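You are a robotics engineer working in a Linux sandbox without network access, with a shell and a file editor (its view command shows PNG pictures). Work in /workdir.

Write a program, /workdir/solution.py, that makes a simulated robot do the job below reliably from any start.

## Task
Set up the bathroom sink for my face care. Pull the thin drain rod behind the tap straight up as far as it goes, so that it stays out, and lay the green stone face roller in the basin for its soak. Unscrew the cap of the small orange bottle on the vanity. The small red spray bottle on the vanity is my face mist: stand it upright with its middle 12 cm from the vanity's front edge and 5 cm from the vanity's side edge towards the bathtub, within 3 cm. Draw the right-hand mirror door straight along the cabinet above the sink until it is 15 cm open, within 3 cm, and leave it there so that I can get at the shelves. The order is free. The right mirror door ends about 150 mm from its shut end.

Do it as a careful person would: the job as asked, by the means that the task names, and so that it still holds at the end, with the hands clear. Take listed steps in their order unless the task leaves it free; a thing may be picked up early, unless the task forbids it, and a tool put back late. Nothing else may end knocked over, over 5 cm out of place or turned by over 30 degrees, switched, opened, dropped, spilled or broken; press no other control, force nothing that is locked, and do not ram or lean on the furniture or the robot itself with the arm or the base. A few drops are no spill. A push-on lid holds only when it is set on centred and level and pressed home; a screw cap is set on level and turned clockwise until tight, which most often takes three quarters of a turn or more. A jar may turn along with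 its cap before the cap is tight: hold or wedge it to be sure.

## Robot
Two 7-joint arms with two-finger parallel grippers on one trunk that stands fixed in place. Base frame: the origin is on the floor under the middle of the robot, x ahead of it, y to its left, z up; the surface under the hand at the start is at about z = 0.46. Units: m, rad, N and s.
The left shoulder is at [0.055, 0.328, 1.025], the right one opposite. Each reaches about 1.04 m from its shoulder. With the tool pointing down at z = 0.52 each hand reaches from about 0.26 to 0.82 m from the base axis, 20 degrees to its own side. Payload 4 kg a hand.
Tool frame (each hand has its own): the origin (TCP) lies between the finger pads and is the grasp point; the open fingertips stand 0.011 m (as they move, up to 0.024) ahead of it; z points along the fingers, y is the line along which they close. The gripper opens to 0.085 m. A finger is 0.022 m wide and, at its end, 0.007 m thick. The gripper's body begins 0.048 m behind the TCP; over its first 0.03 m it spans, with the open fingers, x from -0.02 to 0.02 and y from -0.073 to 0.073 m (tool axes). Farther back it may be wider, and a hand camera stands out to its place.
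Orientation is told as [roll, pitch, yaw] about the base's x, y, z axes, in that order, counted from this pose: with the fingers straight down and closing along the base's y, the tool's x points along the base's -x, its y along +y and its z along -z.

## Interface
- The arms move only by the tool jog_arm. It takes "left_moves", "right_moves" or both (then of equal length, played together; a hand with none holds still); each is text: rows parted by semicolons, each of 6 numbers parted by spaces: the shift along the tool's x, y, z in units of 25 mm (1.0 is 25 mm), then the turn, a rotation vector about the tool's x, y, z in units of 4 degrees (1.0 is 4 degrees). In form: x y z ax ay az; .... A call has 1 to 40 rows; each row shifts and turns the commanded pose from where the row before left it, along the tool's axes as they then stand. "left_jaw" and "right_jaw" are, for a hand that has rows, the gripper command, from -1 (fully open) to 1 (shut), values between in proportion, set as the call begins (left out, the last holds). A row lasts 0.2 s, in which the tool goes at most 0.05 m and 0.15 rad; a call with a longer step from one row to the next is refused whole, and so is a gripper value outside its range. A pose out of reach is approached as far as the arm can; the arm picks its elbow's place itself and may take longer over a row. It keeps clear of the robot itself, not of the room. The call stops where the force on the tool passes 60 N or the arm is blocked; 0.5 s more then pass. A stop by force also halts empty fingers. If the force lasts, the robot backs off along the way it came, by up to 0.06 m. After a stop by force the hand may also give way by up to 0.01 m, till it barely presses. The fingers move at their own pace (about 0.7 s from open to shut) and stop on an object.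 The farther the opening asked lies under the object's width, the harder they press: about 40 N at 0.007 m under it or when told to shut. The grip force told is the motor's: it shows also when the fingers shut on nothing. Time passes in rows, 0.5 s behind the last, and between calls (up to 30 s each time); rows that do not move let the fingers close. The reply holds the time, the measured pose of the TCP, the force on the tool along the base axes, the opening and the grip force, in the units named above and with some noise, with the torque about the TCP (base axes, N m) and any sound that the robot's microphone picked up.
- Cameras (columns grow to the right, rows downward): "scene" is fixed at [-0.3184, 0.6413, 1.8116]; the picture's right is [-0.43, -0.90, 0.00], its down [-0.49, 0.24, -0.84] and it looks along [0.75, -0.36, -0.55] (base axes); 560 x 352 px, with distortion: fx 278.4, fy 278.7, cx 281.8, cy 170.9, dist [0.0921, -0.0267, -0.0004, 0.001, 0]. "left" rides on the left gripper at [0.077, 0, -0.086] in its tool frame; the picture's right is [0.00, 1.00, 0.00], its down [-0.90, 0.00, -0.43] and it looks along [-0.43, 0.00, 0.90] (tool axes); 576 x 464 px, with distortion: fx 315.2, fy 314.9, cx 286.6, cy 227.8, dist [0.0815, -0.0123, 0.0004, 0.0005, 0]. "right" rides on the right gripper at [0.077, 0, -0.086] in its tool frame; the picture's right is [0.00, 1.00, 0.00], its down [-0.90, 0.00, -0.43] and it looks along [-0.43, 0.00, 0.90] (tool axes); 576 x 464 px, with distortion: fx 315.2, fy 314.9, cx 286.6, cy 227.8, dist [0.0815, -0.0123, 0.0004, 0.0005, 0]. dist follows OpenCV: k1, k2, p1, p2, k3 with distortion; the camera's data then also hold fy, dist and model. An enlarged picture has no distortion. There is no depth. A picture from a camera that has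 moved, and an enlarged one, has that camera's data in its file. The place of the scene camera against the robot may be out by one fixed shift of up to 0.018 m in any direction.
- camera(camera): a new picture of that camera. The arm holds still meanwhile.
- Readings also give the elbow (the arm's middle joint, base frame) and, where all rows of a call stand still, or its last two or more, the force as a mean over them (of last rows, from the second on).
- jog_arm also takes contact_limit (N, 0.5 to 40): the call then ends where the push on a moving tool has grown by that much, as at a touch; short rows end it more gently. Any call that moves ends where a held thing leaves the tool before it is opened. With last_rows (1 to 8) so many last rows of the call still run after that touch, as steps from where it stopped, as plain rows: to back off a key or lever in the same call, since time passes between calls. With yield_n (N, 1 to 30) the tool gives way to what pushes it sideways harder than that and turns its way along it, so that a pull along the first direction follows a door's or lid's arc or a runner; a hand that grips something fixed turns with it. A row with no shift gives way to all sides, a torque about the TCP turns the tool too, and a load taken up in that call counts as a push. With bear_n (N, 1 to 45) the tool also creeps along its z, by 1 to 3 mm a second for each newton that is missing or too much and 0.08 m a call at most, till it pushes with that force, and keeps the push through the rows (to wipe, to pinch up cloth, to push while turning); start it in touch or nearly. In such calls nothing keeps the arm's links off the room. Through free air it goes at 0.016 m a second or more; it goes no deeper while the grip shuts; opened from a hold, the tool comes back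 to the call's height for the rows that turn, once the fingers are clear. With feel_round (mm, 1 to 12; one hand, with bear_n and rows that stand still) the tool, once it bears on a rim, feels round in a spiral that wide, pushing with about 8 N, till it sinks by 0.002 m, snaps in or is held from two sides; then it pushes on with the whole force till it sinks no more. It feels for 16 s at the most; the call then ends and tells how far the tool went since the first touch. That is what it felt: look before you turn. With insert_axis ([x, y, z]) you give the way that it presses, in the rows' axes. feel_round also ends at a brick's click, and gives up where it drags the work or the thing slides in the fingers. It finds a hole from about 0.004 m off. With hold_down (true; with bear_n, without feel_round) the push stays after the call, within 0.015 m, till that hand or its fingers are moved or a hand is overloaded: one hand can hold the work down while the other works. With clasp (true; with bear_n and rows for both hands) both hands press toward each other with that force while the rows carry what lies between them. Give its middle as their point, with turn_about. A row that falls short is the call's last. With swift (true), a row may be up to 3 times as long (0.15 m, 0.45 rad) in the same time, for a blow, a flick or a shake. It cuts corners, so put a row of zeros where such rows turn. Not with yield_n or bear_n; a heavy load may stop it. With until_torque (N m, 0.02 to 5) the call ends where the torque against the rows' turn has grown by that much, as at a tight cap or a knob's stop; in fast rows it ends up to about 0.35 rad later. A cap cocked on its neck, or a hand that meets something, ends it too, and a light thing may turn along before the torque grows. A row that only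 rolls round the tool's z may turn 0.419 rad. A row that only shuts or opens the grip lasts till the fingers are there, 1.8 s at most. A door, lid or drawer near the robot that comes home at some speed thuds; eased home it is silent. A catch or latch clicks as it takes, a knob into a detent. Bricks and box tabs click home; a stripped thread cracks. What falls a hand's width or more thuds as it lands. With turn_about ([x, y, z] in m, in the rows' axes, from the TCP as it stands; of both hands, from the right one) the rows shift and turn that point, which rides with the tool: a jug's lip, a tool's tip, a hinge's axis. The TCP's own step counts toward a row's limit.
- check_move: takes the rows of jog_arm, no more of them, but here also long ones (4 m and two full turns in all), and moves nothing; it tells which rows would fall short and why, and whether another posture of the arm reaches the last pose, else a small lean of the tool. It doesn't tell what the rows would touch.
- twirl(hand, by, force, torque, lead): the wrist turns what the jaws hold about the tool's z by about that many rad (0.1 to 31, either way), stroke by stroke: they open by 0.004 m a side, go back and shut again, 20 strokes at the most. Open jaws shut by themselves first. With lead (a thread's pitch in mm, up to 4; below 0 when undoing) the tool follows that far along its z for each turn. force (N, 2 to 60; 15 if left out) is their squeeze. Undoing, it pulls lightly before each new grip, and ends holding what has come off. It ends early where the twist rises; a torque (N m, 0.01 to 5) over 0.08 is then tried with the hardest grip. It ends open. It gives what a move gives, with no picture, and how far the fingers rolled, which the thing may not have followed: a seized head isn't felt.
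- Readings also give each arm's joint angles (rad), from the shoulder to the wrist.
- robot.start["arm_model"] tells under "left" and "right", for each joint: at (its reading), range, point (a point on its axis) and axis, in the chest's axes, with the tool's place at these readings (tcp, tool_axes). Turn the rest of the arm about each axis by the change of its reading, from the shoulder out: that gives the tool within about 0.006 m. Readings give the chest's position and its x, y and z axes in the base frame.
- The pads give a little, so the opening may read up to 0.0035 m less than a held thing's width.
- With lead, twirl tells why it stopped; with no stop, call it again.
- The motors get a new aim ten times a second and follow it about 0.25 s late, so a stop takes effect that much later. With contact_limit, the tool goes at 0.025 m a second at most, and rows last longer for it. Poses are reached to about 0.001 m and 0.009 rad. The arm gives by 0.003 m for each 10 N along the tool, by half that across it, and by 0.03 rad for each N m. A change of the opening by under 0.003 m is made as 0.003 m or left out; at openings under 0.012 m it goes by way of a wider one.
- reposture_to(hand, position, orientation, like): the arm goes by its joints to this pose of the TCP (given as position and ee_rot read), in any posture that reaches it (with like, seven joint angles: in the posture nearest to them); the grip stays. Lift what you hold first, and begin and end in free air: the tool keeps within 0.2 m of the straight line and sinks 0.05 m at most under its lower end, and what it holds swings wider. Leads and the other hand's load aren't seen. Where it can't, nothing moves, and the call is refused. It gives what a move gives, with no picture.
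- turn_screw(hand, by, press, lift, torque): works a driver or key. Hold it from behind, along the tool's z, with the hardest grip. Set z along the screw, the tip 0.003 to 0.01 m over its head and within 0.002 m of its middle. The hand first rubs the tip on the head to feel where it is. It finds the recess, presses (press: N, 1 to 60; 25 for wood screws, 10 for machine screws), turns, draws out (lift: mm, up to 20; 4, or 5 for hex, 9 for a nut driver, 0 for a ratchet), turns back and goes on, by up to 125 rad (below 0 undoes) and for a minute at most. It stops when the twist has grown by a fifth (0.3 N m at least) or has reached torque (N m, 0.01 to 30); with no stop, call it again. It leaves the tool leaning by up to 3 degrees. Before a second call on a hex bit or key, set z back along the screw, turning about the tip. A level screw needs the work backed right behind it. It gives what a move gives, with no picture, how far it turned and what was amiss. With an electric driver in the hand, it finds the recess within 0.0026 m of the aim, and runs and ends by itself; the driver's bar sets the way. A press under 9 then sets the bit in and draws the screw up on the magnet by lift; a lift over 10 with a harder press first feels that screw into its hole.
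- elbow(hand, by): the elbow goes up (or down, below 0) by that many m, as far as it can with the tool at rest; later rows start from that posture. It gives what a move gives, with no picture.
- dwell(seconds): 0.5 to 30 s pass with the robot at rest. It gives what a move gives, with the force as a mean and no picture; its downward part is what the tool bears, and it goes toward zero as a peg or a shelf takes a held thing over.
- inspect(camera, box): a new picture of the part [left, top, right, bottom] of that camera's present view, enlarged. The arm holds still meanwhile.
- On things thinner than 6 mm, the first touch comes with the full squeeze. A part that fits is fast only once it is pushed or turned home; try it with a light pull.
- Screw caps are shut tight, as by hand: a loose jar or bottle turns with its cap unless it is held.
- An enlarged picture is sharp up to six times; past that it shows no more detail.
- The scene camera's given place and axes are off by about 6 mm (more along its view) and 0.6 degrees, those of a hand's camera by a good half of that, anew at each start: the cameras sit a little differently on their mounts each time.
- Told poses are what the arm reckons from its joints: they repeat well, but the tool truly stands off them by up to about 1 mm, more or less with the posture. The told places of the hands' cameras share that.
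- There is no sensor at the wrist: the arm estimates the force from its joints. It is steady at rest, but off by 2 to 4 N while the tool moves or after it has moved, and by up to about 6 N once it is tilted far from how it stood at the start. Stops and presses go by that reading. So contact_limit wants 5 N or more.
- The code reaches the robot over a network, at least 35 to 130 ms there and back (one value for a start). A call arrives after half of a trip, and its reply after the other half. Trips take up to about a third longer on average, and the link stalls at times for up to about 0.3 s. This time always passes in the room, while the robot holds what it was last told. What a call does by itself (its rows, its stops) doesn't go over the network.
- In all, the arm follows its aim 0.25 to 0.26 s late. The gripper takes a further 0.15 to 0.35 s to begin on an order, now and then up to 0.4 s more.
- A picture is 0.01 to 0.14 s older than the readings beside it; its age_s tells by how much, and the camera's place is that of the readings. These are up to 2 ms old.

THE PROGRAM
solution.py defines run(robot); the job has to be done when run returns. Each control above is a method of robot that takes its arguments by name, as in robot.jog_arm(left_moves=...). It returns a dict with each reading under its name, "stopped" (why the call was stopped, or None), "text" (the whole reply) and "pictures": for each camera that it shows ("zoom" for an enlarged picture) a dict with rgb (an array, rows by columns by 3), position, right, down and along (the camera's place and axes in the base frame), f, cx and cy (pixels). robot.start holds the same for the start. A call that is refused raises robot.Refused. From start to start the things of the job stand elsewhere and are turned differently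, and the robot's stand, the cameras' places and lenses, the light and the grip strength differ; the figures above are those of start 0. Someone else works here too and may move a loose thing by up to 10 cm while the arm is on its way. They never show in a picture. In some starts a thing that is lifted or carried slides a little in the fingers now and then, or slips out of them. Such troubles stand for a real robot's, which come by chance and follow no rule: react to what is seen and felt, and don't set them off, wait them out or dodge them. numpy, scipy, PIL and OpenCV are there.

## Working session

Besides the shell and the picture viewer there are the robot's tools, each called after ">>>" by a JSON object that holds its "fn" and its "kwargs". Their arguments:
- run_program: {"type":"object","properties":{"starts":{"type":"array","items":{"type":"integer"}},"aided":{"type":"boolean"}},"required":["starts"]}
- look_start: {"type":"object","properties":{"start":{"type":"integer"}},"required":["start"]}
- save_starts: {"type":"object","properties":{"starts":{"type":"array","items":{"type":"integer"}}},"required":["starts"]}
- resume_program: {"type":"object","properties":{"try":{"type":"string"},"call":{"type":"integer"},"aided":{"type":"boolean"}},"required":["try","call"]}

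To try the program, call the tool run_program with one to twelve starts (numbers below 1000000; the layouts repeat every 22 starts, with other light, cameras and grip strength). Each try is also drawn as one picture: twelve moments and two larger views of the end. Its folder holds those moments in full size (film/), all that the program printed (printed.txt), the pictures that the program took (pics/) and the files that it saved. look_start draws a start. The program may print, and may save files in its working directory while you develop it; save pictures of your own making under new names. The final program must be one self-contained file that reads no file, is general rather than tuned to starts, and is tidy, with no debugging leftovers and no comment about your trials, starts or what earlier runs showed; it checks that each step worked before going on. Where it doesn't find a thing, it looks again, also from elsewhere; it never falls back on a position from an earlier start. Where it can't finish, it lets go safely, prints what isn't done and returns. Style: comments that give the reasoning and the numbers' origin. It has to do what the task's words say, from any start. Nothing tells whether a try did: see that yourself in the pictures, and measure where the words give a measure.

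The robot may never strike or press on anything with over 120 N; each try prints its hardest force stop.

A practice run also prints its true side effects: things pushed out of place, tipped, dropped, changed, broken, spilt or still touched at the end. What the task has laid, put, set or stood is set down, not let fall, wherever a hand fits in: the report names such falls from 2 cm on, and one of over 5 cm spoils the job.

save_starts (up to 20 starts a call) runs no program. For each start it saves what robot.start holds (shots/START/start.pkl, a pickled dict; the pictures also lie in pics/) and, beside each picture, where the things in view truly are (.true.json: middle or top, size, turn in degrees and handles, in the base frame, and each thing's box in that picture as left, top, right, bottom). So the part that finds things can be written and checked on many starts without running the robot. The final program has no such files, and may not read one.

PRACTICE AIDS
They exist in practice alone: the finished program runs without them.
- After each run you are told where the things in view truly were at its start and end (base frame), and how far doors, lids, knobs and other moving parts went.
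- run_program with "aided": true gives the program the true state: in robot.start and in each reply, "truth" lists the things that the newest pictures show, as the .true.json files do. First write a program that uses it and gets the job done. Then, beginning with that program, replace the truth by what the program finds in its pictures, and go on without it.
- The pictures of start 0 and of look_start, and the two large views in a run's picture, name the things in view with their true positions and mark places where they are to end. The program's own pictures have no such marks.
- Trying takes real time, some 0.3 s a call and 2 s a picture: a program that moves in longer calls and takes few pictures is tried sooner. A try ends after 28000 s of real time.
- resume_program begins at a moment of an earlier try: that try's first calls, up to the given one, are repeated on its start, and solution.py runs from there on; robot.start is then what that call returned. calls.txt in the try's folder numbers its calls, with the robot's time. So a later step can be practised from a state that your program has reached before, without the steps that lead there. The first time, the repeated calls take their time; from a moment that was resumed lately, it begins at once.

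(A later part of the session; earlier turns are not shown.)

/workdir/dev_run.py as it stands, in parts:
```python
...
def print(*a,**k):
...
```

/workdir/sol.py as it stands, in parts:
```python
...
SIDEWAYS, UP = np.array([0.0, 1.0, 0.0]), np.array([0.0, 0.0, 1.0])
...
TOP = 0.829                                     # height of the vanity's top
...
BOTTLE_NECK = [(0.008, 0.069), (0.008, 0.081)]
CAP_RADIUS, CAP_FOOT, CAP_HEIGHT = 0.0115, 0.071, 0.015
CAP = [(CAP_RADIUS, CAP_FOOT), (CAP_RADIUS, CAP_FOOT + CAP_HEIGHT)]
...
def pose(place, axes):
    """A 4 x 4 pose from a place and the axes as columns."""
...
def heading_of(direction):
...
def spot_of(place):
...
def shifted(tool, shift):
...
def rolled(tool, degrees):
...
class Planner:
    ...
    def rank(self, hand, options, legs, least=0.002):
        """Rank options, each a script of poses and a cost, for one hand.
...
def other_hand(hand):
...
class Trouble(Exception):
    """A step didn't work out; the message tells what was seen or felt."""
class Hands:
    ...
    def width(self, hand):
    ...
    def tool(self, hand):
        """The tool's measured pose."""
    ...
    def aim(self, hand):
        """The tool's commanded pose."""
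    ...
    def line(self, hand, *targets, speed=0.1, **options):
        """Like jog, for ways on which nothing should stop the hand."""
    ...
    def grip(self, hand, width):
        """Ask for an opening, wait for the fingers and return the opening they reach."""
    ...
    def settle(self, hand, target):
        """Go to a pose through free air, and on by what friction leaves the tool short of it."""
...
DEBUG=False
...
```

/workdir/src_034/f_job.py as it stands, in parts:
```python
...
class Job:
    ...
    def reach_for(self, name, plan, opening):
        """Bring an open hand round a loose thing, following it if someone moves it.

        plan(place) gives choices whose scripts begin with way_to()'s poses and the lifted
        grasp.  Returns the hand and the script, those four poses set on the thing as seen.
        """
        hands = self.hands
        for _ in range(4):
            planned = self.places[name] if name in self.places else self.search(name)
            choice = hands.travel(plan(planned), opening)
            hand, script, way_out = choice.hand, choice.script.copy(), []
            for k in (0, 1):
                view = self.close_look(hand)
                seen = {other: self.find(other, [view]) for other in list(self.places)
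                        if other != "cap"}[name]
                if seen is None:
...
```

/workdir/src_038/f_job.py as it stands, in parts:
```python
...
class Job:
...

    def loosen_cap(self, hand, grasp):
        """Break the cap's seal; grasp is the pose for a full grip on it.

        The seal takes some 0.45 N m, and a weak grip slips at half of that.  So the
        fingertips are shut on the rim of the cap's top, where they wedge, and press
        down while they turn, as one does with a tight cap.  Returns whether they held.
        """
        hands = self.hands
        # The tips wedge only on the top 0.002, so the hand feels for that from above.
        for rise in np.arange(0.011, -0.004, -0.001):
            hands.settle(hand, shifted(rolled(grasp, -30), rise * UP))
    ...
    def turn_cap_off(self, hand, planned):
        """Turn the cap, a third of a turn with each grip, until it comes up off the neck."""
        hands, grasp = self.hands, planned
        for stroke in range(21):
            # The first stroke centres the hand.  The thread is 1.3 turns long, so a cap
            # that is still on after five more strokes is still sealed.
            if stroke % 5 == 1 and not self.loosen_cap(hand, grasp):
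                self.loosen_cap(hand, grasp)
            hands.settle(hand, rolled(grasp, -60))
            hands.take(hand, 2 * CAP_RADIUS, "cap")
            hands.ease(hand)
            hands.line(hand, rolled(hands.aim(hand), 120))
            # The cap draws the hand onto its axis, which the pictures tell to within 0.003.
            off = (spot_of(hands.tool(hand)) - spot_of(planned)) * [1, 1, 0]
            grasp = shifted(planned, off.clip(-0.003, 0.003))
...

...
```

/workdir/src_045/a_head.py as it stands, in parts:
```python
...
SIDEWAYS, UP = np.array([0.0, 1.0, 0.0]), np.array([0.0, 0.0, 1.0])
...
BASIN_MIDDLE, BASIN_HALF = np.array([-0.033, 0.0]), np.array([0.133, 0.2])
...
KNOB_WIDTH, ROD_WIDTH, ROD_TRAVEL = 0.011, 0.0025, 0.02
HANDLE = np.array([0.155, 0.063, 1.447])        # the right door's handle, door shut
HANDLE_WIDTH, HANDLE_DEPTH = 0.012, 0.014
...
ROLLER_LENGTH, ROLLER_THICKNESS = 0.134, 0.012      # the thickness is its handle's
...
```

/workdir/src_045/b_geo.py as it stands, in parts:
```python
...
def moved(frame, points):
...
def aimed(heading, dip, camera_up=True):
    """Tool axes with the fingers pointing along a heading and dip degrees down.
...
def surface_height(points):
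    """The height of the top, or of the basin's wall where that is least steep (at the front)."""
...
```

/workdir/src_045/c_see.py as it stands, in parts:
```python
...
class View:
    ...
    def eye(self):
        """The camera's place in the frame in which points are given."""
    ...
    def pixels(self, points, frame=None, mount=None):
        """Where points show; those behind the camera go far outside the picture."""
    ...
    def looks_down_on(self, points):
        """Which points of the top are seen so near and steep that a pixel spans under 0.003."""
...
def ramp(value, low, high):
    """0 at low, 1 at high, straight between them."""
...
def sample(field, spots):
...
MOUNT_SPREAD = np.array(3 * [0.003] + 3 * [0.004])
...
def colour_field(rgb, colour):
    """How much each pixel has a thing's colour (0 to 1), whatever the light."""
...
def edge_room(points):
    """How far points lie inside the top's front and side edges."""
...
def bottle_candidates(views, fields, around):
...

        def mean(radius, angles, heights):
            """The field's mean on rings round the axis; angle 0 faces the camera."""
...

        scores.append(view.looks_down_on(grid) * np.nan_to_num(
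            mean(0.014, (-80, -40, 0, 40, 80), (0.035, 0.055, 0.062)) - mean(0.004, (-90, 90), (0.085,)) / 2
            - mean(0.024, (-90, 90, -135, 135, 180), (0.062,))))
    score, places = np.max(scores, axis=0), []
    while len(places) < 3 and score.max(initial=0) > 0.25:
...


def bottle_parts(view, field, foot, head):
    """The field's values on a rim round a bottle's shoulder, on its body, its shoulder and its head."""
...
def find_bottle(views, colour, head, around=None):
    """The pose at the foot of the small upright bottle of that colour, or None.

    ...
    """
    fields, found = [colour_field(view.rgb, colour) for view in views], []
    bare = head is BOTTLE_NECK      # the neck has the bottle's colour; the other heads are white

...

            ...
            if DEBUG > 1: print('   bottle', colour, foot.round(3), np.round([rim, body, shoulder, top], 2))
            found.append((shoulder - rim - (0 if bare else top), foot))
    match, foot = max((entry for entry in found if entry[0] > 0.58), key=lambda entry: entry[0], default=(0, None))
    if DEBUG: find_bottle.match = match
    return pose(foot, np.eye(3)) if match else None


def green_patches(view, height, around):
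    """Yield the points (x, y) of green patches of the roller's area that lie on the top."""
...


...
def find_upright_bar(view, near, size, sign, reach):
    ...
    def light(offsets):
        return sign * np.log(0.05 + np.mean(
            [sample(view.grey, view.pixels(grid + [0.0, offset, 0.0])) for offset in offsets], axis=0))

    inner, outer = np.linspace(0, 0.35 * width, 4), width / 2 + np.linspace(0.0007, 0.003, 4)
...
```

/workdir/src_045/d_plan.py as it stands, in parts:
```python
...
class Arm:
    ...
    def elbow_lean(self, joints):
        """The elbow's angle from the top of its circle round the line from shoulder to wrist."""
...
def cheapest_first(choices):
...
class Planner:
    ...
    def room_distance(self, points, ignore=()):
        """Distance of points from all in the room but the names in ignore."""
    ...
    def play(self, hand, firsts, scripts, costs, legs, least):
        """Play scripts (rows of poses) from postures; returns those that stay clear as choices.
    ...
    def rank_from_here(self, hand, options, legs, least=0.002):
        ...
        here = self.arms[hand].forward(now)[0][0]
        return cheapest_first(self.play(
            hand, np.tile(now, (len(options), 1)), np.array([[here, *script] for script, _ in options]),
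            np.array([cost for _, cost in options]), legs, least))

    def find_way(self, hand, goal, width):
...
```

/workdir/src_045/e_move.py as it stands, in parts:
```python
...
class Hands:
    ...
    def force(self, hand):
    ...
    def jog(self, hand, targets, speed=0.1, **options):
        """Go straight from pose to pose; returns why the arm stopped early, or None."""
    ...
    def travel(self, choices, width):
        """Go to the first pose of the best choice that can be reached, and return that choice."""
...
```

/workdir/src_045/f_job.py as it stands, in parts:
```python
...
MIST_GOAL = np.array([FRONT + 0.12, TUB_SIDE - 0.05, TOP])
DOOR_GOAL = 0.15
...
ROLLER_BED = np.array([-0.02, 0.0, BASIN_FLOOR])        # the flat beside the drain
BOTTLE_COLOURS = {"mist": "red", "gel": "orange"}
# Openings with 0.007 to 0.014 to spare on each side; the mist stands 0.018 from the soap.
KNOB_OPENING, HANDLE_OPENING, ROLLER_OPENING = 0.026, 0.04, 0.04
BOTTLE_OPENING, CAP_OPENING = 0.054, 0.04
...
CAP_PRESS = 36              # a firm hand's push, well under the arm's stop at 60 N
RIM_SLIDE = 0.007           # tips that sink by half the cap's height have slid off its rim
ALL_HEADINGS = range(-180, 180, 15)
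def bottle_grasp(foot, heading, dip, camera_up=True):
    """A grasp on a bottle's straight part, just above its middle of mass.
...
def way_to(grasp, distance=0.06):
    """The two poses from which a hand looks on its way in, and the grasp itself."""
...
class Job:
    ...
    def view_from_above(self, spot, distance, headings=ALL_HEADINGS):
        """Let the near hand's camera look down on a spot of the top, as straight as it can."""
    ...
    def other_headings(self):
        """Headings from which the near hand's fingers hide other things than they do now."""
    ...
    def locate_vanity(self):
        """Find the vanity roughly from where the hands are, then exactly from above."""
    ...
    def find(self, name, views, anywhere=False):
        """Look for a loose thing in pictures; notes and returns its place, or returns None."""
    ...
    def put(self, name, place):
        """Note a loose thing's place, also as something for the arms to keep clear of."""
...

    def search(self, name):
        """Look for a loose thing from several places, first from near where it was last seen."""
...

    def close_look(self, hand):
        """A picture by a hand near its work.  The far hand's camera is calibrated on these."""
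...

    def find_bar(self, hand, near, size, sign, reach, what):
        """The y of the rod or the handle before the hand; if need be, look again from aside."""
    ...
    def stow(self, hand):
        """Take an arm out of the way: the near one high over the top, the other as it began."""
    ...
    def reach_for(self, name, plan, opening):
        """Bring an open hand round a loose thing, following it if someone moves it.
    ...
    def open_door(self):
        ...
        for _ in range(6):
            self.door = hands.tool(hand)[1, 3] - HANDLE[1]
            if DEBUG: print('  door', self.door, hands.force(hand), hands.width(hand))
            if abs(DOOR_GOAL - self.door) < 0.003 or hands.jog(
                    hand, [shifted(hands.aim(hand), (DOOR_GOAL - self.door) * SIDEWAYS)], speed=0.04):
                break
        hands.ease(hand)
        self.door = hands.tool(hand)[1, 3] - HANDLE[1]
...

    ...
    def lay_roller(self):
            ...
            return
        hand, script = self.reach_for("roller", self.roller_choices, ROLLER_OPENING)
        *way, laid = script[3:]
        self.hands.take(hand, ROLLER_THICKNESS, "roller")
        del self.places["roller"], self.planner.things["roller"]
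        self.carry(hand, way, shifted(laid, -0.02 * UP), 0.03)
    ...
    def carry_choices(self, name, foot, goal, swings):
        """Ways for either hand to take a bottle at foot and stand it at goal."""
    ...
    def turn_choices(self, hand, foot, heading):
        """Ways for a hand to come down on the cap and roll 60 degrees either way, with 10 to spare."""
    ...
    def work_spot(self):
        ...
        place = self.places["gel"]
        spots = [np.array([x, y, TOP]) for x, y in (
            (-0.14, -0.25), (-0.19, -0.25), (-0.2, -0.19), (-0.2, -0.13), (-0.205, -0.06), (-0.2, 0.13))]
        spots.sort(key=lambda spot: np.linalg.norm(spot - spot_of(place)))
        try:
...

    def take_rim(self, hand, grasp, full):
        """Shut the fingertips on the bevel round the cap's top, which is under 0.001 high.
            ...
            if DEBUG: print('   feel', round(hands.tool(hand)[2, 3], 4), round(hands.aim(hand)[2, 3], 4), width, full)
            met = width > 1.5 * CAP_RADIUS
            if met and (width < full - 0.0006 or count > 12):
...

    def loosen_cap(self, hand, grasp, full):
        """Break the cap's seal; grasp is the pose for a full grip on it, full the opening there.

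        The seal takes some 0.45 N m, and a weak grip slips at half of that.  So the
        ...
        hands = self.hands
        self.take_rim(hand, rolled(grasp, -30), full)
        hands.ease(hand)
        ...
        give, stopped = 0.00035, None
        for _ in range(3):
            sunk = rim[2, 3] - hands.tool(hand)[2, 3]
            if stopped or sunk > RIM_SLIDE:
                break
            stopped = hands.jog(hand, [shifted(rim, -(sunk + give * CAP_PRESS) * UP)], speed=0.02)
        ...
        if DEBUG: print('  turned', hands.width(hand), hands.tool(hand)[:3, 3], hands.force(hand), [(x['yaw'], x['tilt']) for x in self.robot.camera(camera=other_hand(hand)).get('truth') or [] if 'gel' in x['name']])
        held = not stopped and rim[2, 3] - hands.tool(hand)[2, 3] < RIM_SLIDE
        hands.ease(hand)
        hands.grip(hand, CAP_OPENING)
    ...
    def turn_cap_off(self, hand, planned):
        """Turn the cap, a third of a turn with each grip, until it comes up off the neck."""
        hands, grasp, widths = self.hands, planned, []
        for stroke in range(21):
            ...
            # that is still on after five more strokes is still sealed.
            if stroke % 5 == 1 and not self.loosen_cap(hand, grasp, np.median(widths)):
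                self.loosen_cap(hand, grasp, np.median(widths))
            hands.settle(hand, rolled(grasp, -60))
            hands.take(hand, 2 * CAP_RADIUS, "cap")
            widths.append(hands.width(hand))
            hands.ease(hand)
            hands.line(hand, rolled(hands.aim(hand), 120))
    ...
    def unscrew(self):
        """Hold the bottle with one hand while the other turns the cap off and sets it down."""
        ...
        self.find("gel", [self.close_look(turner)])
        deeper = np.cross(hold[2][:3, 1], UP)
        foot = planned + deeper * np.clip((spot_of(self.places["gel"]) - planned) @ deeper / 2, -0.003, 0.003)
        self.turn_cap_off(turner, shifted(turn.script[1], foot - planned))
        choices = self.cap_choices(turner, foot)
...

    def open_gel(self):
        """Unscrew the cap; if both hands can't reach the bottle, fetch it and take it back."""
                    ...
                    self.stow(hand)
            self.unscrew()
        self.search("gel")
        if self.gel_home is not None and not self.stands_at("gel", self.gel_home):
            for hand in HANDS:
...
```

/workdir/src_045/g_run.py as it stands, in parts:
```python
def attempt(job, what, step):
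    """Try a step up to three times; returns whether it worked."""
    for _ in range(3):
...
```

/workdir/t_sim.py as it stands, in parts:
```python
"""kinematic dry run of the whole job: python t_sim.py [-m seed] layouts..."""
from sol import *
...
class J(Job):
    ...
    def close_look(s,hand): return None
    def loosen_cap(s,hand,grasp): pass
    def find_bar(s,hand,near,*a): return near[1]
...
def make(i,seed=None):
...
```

View /workdir/v/m.png

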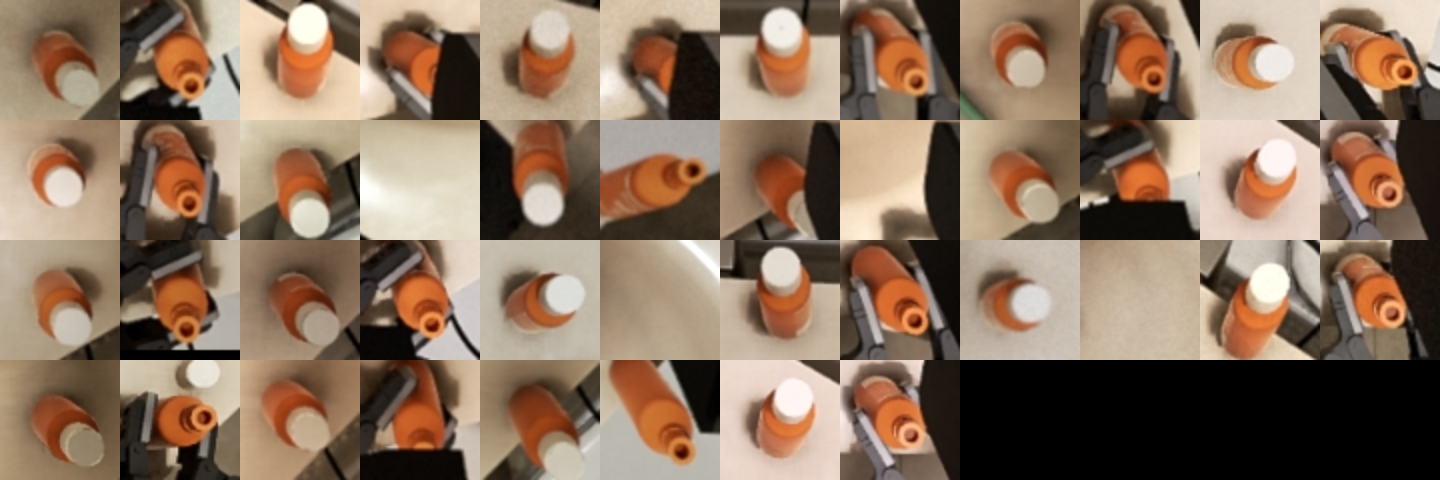

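```bash
cd /workdir && python3 - <<'E'
c=open('src/c_see.py').read()
c=c.replace('''def green_patches(''','''def head_shows(view, foot, head):
    """Whether the orange bottle plainly has that head: the white cap or the orange neck."""
    _, saturation, value = cv2.cvtColor(view.rgb, cv2.COLOR_RGB2HSV).transpose(2, 0, 1)
    fields = ramp(saturation, 0.45, 0.3) * (value > 0.25), colour_field(view.rgb, "orange")
    white, orange = (bottle_parts(view, field, foot, head)[3].mean() for field in fields)
    return white > 0.5 if head is CAP else white < 0.1 and orange > 0.5


def green_patches(''')
open('src/c_see.py','w').write(c)
s=open('src/f_job.py').read()
a=s.index('    def search(self, name):');b=s.index('    def close_look(')
s=s[:a]+'''    def survey(self, name):
        """Yield views of the top from several places, first from near where a thing last was."""
        spots = [(-0.08, -0.15), (-0.05, 0.15), (-0.15, 0.0), (0.03, -0.2), (0.03, 0.2)]
        if name in self.places:
            spots.insert(0, 0.7 * spot_of(self.places[name]))
        self.stow(other_hand(self.near))
        headings = ALL_HEADINGS
        for spot in spots:
            yield self.view_from_above(spot, 0.4, headings)
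            headings = self.other_headings()

    def search(self, name):
        """Look for a loose thing all over the top; notes and returns its place."""
        for view in self.survey(name):
            place = self.find(name, [view], anywhere=True)
            if place is not None:
                return place
        raise Trouble(f"the {name} doesn't show standing or lying on the vanity as it should")

'''+s[b:]
a=s.index('    def take_rim(');b=s.index('    def loosen_cap(')
s=s[:a]+'''    def take_rim(self, hand, grasp):
        """Shut the fingertips on the cap as high up as they will stay: 0.002 under its top.

        Any higher they ride up and shut on nothing, so the hand feels for that height
        by halving its step each time it has passed it.
        """
        hands, step = self.hands, -0.002
        hands.settle(hand, shifted(grasp, 0.009 * UP))
        for _ in range(20):
            met = hands.grip(hand, 0.0) > CAP_LEAST
            if DEBUG: print('   feel', round(hands.tool(hand)[2, 3], 4), round(hands.aim(hand)[2, 3], 4), hands.width(hand))
            if met and -0.0006 < step < 0:
                return
            hands.grip(hand, CAP_OPENING)
            if met != (step > 0):
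                step = -np.sign(step) * max(abs(step) / 2, 0.0005)
            if not -0.003 < hands.aim(hand)[2, 3] + step - grasp[2, 3] < 0.017:
                break
            hands.line(hand, shifted(hands.aim(hand), step * UP))
        raise Trouble("the fingers don't meet the cap's rim")

'''+s[b:]
s=s.replace('''    def loosen_cap(self, hand, grasp, full):
        """Break the cap's seal; grasp is the pose for a full grip on it, full the opening there.
''','''    def loosen_cap(self, hand, grasp):
        """Break the cap's seal; grasp is the pose for a full grip on it.
''').replace('self.take_rim(hand, rolled(grasp, -30), full)','self.take_rim(hand, rolled(grasp, -30))')
s=s.replace('''        held = not stopped and rim[2, 3] - hands.tool(hand)[2, 3] < RIM_SLIDE
''','''        sunk = rim[2, 3] - hands.tool(hand)[2, 3]
        held = not stopped and sunk < RIM_SLIDE and hands.width(hand) > CAP_LEAST
''')
s=s.replace('hands, grasp, widths = self.hands, planned, []','hands, grasp = self.hands, planned').replace('            widths.append(hands.width(hand))\n','')
s=s.replace('''            if stroke % 5 == 1 and not self.loosen_cap(hand, grasp, np.median(widths)):
                self.loosen_cap(hand, grasp, np.median(widths))
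''','''            for _ in range(3 if stroke % 5 == 1 else 0):
                if self.loosen_cap(hand, grasp):
                    break
''')
s=s.replace('1.5 * CAP_RADIUS','CAP_LEAST')
s=s.replace('''RIM_SLIDE = 0.007''','''CAP_LEAST = 0.0175          # an opening between the cap's 0.023 and the bare neck's 0.016
RIM_SLIDE = 0.007''')
s=s.replace('''        if hands.width(hand) < CAP_LEAST:
            raise''','''        if hands.width(hand) < CAP_LEAST:
            self.heads["gel"] = BOTTLE_NECK     # until a look tells better
            raise''')
s=s.replace('''    def open_gel(self):''','''    def check_cap_off(self):
        """Look from above where the orange bottle stands and that its neck is bare."""
        for view in self.survey("gel"):
            for head in (CAP, BOTTLE_NECK):
                place = find_bottle([view], BOTTLE_COLOURS["gel"], head)
                if DEBUG: print('cap check', head is CAP, None if place is None else (spot_of(place), head_shows(view, spot_of(place), head)))
                if place is not None and head_shows(view, spot_of(place), head):
                    self.heads["gel"] = head
                    self.put("gel", place)
                    if head is CAP:
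                        raise Trouble("the cap still shows on the bottle")
                    return
        raise Trouble("the orange bottle doesn't show standing on the vanity")

    def open_gel(self):''').replace('''            self.unscrew()
        self.search("gel")
''','''            self.unscrew()
        self.check_cap_off()
''')
open('src/f_job.py','w').write(s)
g=open('src/g_run.py').read().replace('up to three times','up to four times').replace('range(3)','range(4)')
open('src/g_run.py','w').write(g)
t=open('t_sim.py').read().replace('def loosen_cap(s,hand,grasp): pass','def loosen_cap(s,hand,grasp): return True\n    def check_cap_off(s): s.search("gel")')
open('t_sim.py','w').write(t)
E
sh build.sh; grep -v "if DEBUG" sol.py | awk 'length>100{print NR": "length": "$0}' | cut -c1-170 | wc -l
cat > t_corner.py <<'E'
from t_sim import *
import sol
for i,xy in ((6,(.08,.308)),(9,(.098,.306)),(15,(.08,.302)),(3,(.08,.306))):
    j=make(i);j.hands.world['mist']=pose(np.r_[xy,TOP],np.eye(3));j.locate_vanity();foot=np.r_[xy,TOP];out=[]
    for opening in (.054,.046,.042):
        sol.BOTTLE_OPENING=opening;out.append(len(j.carry_choices('mist',foot,MIST_GOAL,(0,-30,30))))
        options=[(way_to(bottle_grasp(foot,h,d,c)),0.) for h,d,c in product(range(-120,121,5),(20,28,35,42,50,58,65,72,80,88),(True,False))]
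        ch=j.planner.rank(j.near,options,2*[(opening,)]);out.append([(round(heading_of(c.script[0][:3,2])),round(np.degrees(np.arcsin(-c.script[0][2,2])))) for c in ch[:3]])
    print(i,xy,out)
E
python3 t_corner.py
```

```text
31
6 (0.08, 0.308) [0, [], 0, [], 0, []]
9 (0.098, 0.306) [0, [], 0, [], 0, []]
15 (0.08, 0.302) [0, [], 0, [], 0, []]
3 (0.08, 0.306) [0, [], 0, [(10, 20), (10, 20), (10, 20)], 0, [(10, 28), (10, 28), (10, 20)]]
```

```bash
cd /workdir; for f in src/[a-g]_*.py; do grep -nv "if DEBUG" $f | awk -v f=${f#src/} -F: '{n=$1; l=substr($0,length(n)+2); if(length(l)>100) print f":"n":"l}'; done
```

```text
c_see.py:116:            """Misses far beyond the scale belong to other edges and count little (Cauchy's loss)."""
c_see.py:152:        drain = np.maximum(drain, trust * cv2.dilate(ramp(darker, 0.05, 0.3), np.uint8(radius < 0.015)))
c_see.py:200:    points = np.vstack([np.linspace(a, b, 16, endpoint=False) for a, b in zip(corners, corners[1:])])
c_see.py:283:    """Up to three places on the top that have the colour at a bottle's upper part and none beside it."""
c_see.py:298:            mean(0.014, (-80, -40, 0, 40, 80), (0.035, 0.055, 0.062)) - mean(0.004, (-90, 90), (0.085,)) / 2
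c_see.py:308:    """The field's values on a rim round a bottle's shoulder, on its body, its shoulder and its head."""
c_see.py:312:    low, high = (np.clip(end(np.vstack(hulls), axis=(0, 1)).astype(int) + spare, 0, field.shape[::-1])
c_see.py:349:    match, foot = max((entry for entry in found if entry[0] > 0.58), key=lambda entry: entry[0], default=(0, None))
c_see.py:398:        if misfit < 0.02 and np.ptp(across) < 0.045 and abs(flare) > 0.006 and edge_room(middle) > 0:
c_see.py:416:            [sample(view.grey, view.pixels(grid + [0.0, offset, 0.0])) for offset in offsets], axis=0))
d_plan.py:242:        costs = (np.array([cost for _, cost in options])[index] + ramp(arm.elbow_lean(joints), 0.5, 1.3)
d_plan.py:261:            hand, np.tile(now, (len(options), 1)), np.array([[here, *script] for script, _ in options]),
e_move.py:121:        """Bring an elbow that leans far to the top of its circle, where reposture_to can work from."""
f_job.py:86:        """The vanity's rough place.  If it doesn't show, the hands roll on the spot and look again."""
f_job.py:173:            if share > max(self.calibration[hand], 0.55) and (np.abs(mount) < 3 * MOUNT_SPREAD).all():
f_job.py:330:            options.append(([above, grasp, shifted(grasp, ROD_TRAVEL * UP), shifted(above, 0.07 * UP)],
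f_job.py:332:        choice = hands.travel(self.planner.rank(self.near, options, 3 * [(KNOB_OPENING,)]), KNOB_OPENING)
f_job.py:349:        self.door = self.find_bar(hand, near, (HANDLE_WIDTH, 0.036), 1, 0.02, "door's handle") - HANDLE[1]
f_job.py:371:                    hand, [shifted(hands.aim(hand), (DOOR_GOAL - self.door) * SIDEWAYS)], speed=0.04):
f_job.py:390:        outline = np.array(list(product(np.linspace(-0.5, 0.5, 5) * ROLLER_LENGTH, (-0.012, 0.012), (0.0,))))
f_job.py:393:            outward, along = (BASIN_HALF * aimed(nearest + offset + turn, 0)[:2, 2] for turn in (0, 90))
f_job.py:397:            stops = np.vstack([np.linspace([*middle[:2], heading], [*rim, side_on], 3, endpoint=False),
f_job.py:400:            way = [shifted(stop, (surface_height(moved(stop, outline)).max() + 0.012) * UP) for stop in way]
f_job.py:401:            room = self.planner.room_distance([moved(stop, outline) for stop in way], ("vanity", "roller"))
f_job.py:485:            name, lambda place: self.carry_choices(name, spot_of(place), goal, swings), BOTTLE_OPENING)
f_job.py:509:        """Ways for a hand to come down on the cap and roll 60 degrees either way, with 10 to spare."""
f_job.py:545:            (-0.14, -0.25), (-0.19, -0.25), (-0.2, -0.19), (-0.2, -0.13), (-0.205, -0.06), (-0.2, 0.13))]
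f_job.py:558:        """Ways to set the cap that a hand holds down beside the bottle, off the bottle's way home."""
f_job.py:695:        turn = hands.travel(self.turn_choices(turner, planned, heading_of(hold[2][:3, 2])), CAP_OPENING)
f_job.py:700:        foot = planned + deeper * np.clip((spot_of(self.places["gel"]) - planned) @ deeper / 2, -0.003, 0.003)
```

```bash
cd /workdir && cat > /tmp/wrap.py <<'E'
def edit(path,pairs):
    s=open(path).read()
    for a,b in pairs:
        assert s.count(a)==1,(path,a,s.count(a));s=s.replace(a,b)
    open(path,'w').write(s)
edit('src/c_see.py',[
('''"""Misses far beyond the scale belong to other edges and count little (Cauchy's loss)."""''','''"""Cauchy's loss: misses far beyond the scale belong to other edges and count little."""'''.replace("Cauchy's loss: misses far beyond the scale belong to other edges and count little.","Cauchy's loss: misses far beyond the scale are other edges and count little.")),
('''        drain = np.maximum(drain, trust * cv2.dilate(ramp(darker, 0.05, 0.3), np.uint8(radius < 0.015)))
''','''        spot = cv2.dilate(ramp(darker, 0.05, 0.3), np.uint8(radius < 0.015))
        drain = np.maximum(drain, trust * spot)
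'''),
('''    points = np.vstack([np.linspace(a, b, 16, endpoint=False) for a, b in zip(corners, corners[1:])])
''','''    points = np.vstack([np.linspace(a, b, 16, endpoint=False)
                        for a, b in zip(corners, corners[1:])])
'''),
('''"""Up to three places on the top that have the colour at a bottle's upper part and none beside it."""''','''"""Up to three places with the colour on a bottle's upper part, but not on top or beside it."""'''),
('''        scores.append(view.looks_down_on(grid) * np.nan_to_num(
            mean(0.014, (-80, -40, 0, 40, 80), (0.035, 0.055, 0.062)) - mean(0.004, (-90, 90), (0.085,)) / 2
            - mean(0.024, (-90, 90, -135, 135, 180), (0.062,))))
''','''        body = mean(0.014, (-80, -40, 0, 40, 80), (0.035, 0.055, 0.062))
        head = mean(0.004, (-90, 90), (0.085,))
        beside = mean(0.024, (-90, 90, -135, 135, 180), (0.062,))
        scores.append(view.looks_down_on(grid) * np.nan_to_num(body - head / 2 - beside))
'''),
('''"""The field's values on a rim round a bottle's shoulder, on its body, its shoulder and its head."""''','''"""The field's values on a rim round a bottle's shoulder, and on its body, shoulder and head."""'''.replace("round a bottle's shoulder, and on its body, shoulder and head","round a bottle's shoulder, on its body, shoulder and head")),
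('''    low, high = (np.clip(end(np.vstack(hulls), axis=(0, 1)).astype(int) + spare, 0, field.shape[::-1])
                 for end, spare in ((np.min, 0), (np.max, 2)))
''','''    corners = np.vstack(hulls)[:, 0].astype(int)
    low, high = np.clip([corners.min(axis=0), corners.max(axis=0) + 2], 0, field.shape[::-1])
'''),
('''            found.append((shoulder - rim - (0 if bare else top), foot))
    match, foot = max((entry for entry in found if entry[0] > 0.58), key=lambda entry: entry[0], default=(0, None))
    if DEBUG: find_bottle.match = match
    return pose(foot, np.eye(3)) if match else None
''','''            match = shoulder - rim - (0 if bare else top)
            if match > best:
                best, found = match, pose(foot, np.eye(3))
    if DEBUG: find_bottle.match = best
    return found
'''),
('''    fields, found = [colour_field(view.rgb, colour) for view in views], []
''','''    fields = [colour_field(view.rgb, colour) for view in views]
    best, found = 0.58, None        # a perfect match is 1; a patch with no bottle's outline gives 0
'''),
('''        if misfit < 0.02 and np.ptp(across) < 0.045 and abs(flare) > 0.006 and edge_room(middle) > 0:
''','''        if (misfit < 0.02 and np.ptp(across) < 0.045 and abs(flare) > 0.006
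                and edge_room(middle) > 0):
'''),
('''        return sign * np.log(0.05 + np.mean(
            [sample(view.grey, view.pixels(grid + [0.0, offset, 0.0])) for offset in offsets], axis=0))
''','''        strips = [sample(view.grey, view.pixels(grid + offset * SIDEWAYS)) for offset in offsets]
        return sign * np.log(0.05 + np.mean(strips, axis=0))
'''),
])
edit('src/d_plan.py',[
('''        costs = (np.array([cost for _, cost in options])[index] + ramp(arm.elbow_lean(joints), 0.5, 1.3)
''','''        costs = (np.array([cost for _, cost in options])[index]
                 + ramp(arm.elbow_lean(joints), 0.5, 1.3)
'''),
('''        return cheapest_first(self.play(
            hand, np.tile(now, (len(options), 1)), np.array([[here, *script] for script, _ in options]),
            np.array([cost for _, cost in options]), legs, least))
''','''        scripts = np.array([[here, *script] for script, _ in options])
        return cheapest_first(self.play(hand, np.tile(now, (len(options), 1)), scripts,
                                        np.array([cost for _, cost in options]), legs, least))
'''),
])
edit('src/e_move.py',[
('''"""Bring an elbow that leans far to the top of its circle, where reposture_to can work from."""''','''"""Bring an elbow that leans far up to where reposture_to can work from."""'''),
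])
edit('src/f_job.py',[
('''"""The vanity's rough place.  If it doesn't show, the hands roll on the spot and look again."""''','''"""The vanity's rough place; if need be, the hands roll on the spot and look again."""'''),
('''            if share > max(self.calibration[hand], 0.55) and (np.abs(mount) < 3 * MOUNT_SPREAD).all():
''','''            if share > max(self.calibration[hand], 0.55) and (abs(mount) < 3 * MOUNT_SPREAD).all():
'''),
('''            options.append(([above, grasp, shifted(grasp, ROD_TRAVEL * UP), shifted(above, 0.07 * UP)],
                            abs(heading) / 100 + abs(dip - 70) / 40))
        choice = hands.travel(self.planner.rank(self.near, options, 3 * [(KNOB_OPENING,)]), KNOB_OPENING)
''','''            script = [above, grasp, shifted(grasp, ROD_TRAVEL * UP), shifted(above, 0.07 * UP)]
            options.append((script, abs(heading) / 100 + abs(dip - 70) / 40))
        legs = 3 * [(KNOB_OPENING,)]
        choice = hands.travel(self.planner.rank(self.near, options, legs), KNOB_OPENING)
'''),
('''        self.door = self.find_bar(hand, near, (HANDLE_WIDTH, 0.036), 1, 0.02, "door's handle") - HANDLE[1]
''','''        y = self.find_bar(hand, near, (HANDLE_WIDTH, 0.036), 1, 0.02, "door's handle")
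        self.door = y - HANDLE[1]
'''),
('''            self.door = hands.tool(hand)[1, 3] - HANDLE[1]
            if DEBUG: print('  door', self.door, hands.force(hand), hands.width(hand))
            if abs(DOOR_GOAL - self.door) < 0.003 or hands.jog(
                    hand, [shifted(hands.aim(hand), (DOOR_GOAL - self.door) * SIDEWAYS)], speed=0.04):
                break
''','''            rest = HANDLE[1] + DOOR_GOAL - hands.tool(hand)[1, 3]
            if DEBUG: print('  door', rest, hands.force(hand), hands.width(hand))
            if (abs(rest) < 0.003
                    or hands.jog(hand, [shifted(hands.aim(hand), rest * SIDEWAYS)], speed=0.04)):
                break
'''),
('''        outline = np.array(list(product(np.linspace(-0.5, 0.5, 5) * ROLLER_LENGTH, (-0.012, 0.012), (0.0,))))
''','''        outline = np.array([(share * ROLLER_LENGTH, aside, 0.0)
                            for share in np.linspace(-0.5, 0.5, 5) for aside in (-0.012, 0.012)])
'''),
('''            outward, along = (BASIN_HALF * aimed(nearest + offset + turn, 0)[:2, 2] for turn in (0, 90))
''','''            outward, along = (BASIN_HALF * aimed(nearest + offset + turn, 0)[:2, 2]
                              for turn in (0, 90))
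'''),
('''            stops = np.vstack([np.linspace([*middle[:2], heading], [*rim, side_on], 3, endpoint=False),
''','''            stops = np.vstack([np.linspace([*middle[:2], heading], [*rim, side_on], 4)[:-1],
'''),
('''            way = [shifted(stop, (surface_height(moved(stop, outline)).max() + 0.012) * UP) for stop in way]
            room = self.planner.room_distance([moved(stop, outline) for stop in way], ("vanity", "roller"))
''','''            way = [shifted(stop, (surface_height(moved(stop, outline)).max() + 0.012) * UP)
                   for stop in way]
            room = self.planner.room_distance([moved(stop, outline) for stop in way],
                                              ("vanity", "roller"))
'''),
('''        hand, script = self.reach_for(
            name, lambda place: self.carry_choices(name, spot_of(place), goal, swings), BOTTLE_OPENING)
''','''        hand, script = self.reach_for(
            name, lambda place: self.carry_choices(name, spot_of(place), goal, swings),
            BOTTLE_OPENING)
'''),
('''"""Ways for a hand to come down on the cap and roll 60 degrees either way, with 10 to spare."""''','''"""Ways for a hand to come down on the cap and roll 60 degrees each way, and 10 more."""'''),
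('''        spots = [np.array([x, y, TOP]) for x, y in (
            (-0.14, -0.25), (-0.19, -0.25), (-0.2, -0.19), (-0.2, -0.13), (-0.205, -0.06), (-0.2, 0.13))]
''','''        spots = [np.array([x, y, TOP]) for x, y in WORK_SPOTS]
'''),
('''BOTTLE_COLOURS =''','''# Flat places along the front of the top, where the far hand reaches best.
WORK_SPOTS = [(-0.14, -0.25), (-0.19, -0.25), (-0.2, -0.19), (-0.2, -0.13), (-0.205, -0.06),
              (-0.2, 0.13)]
BOTTLE_COLOURS ='''),
('''"""Ways to set the cap that a hand holds down beside the bottle, off the bottle's way home."""''','''"""Ways for a hand to set the cap down beside the bottle, off the bottle's way home."""'''),
('''        turn = hands.travel(self.turn_choices(turner, planned, heading_of(hold[2][:3, 2])), CAP_OPENING)
''','''        heading = heading_of(hold[2][:3, 2])
        turn = hands.travel(self.turn_choices(turner, planned, heading), CAP_OPENING)
'''),
('''        deeper = np.cross(hold[2][:3, 1], UP)
        foot = planned + deeper * np.clip((spot_of(self.places["gel"]) - planned) @ deeper / 2, -0.003, 0.003)
''','''        deeper, off = np.cross(hold[2][:3, 1], UP), spot_of(self.places["gel"]) - planned
        foot = planned + deeper * np.clip(off @ deeper / 2, -0.003, 0.003)
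'''),
])
E
python3 /tmp/wrap.py && sh build.sh && cat > final.sh <<'E'
#!/bin/sh
# the finished program: the sources without the debugging lines
cat src/[a-g]_*.py | grep -v '^ *if DEBUG' > final.py
E
sh final.sh; awk 'length>100{print NR": "length": "$0}' final.py; grep -n -i "debug\|truth" final.py; python3 -m pyflakes final.py 2>&1 | head; python3 -m pycodestyle --max-line-length=100 final.py 2>&1 | head; wc final.py; sh sim2.sh "0 1 4 13" "6 14 20 9"; cat t_bot.py | head -30
```

```text
python3.13: No module named pyflakes
python3.13: No module named pycodestyle
 1913 11629 95640 final.py
0 (1s) knob:l0/62 (1s) door's:l-0/4 (1s) roller:l-119/90 (4s) mist:l0/50 (3s) gel:r0/14 cap:l-36/90 (13s) travel 20
1 (1s) knob:l-0/55 (0s) door's:l-0/4 (1s) roller:l-90/75 (2s) mist:l-15/80 (4s) gel:l-75/50 gel:r15/14 cap:l115/90 gel:l-30/50 (14s) travel 28
4 (1s) knob:r0/62 (1s) door's:r0/4 (1s) roller:r-90/75 (3s) mist:r0/65 (3s) gel:l-45/14 cap:r-69/90 (10s) travel 18
13 (1s) knob:l0/62 (2s) door's:l-0/4 (1s) roller:l77/90 (5s) mist:l0/50 (3s) gel:l-105/14 cap:r177/90 (18s) travel 25
6 (1s) knob:l-0/62 (1s) door's:l0/4 (1s) roller:l-47/90 (2s) mist:l-15/80 (18s) gel:r45/14 cap:l7/90 (15s) travel 30
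14 (1s) knob:r-0/62 (2s) door's:r0/-4 (1s) roller:r76/90 (3s) mist:r-15/80 (4s) gel:r-120/50 gel:l-60/14 cap:r-17/90 gel:r-120/50 (16s) travel 23
20 (1s) knob:l0/62 (1s) door's:l-0/4 (1s) roller:l-115/90 (4s) mist:l0/50 (3s) gel:r30/14 cap:l18/90 (10s) travel 23
9 (1s) knob:l-0/62 (1s) door's:l-0/4 (1s) roller:l-61/90 (2s) mist:l-15/80 (5s) gel:l-105/50 gel:r30/14 cap:l-54/90 gel:l-0/50 (16s) travel 23
from data import *
import sys,pickle,os
runs=sys.argv[1:] or ['runs/014_start3','runs/015_start1','runs/015_start6','runs/015_start11','runs/015_start14']
sol.DEBUG=1;ms=[];bad=[];n=0;errs=[];miss=[]
for r in runs:
    last={}
    for p,V,hand,lab in shots(r):
        for name,xy in lab.items():
            foot=np.r_[xy,TOP];px=V.pixels(round_points(foot,BOTTLE_BODY));col=BOTTLE_COLOURS[name]
            inview=(px>0).all() and (px<[576,464]).all() and V.looks_down_on(foot)
            cam=moved(np.linalg.inv(V.frame),V.place);dist=np.linalg.norm(cam-foot-0.03*UP)
            key=(name,tuple(cam.round(2)))
            if key in last: continue
            last[key]=1
            f=find_bottle([V],col,SPRAY_HEAD if name=='mist' else BOTTLE_NECK if ('start11' in r and '015' in r and int(p.split('/')[-1][:3])>200) or ('014' in r and 0) else CAP);ms.append(sol.find_bottle.match)
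            e=None if f is None else (f[:2,3]-xy)*1000
            if f is None and not inview: continue
            n+=1
            if e is not None: errs.append((dist,np.linalg.norm(e)))
            if e is None or np.linalg.norm(e)>2+10*dist:
                print(p[5:],name,'dist %.2f'%dist,None if e is None else e.round(1),'inview',inview)
                im=(V.rgb*255).astype(np.uint8).copy();c=px.mean(0).clip(0,[575,463]).astype(int)
                if f is not None:
                    q=V.pixels(round_points(f[:3,3],BOTTLE_BODY))
                    if np.linalg.norm(e)>40: c=q.mean(0).clip(0,[575,463]).astype(int)
                    cv2.polylines(im,[cv2.convexHull(q.astype(np.int32))],True,(0,0,255),1)
                cv2.polylines(im,[cv2.convexHull(px.astype(np.int32))],True,(0,255,0),1)
                h=int(max(40,np.ptp(px,axis=0).max()*0.8));h=min(h,200)
                im=cv2.copyMakeBorder(im,h,h,h,h,0)[c[1]:c[1]+2*h,c[0]:c[0]+2*h];im=cv2.resize(im,(220,220),interpolation=cv2.INTER_CUBIC)
                cv2.putText(im,p[9:].replace('/pics/',' ')[5:-4],(2,12),0,0.4,(0,255,255));bad.append(im)
```

```bash
cd /workdir && cp final.py solution.py && cp final.py final_047.py && rm -rf src_047 && cp -r src src_047 && python3 -c "import solution"
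```

```text
(no output)
```

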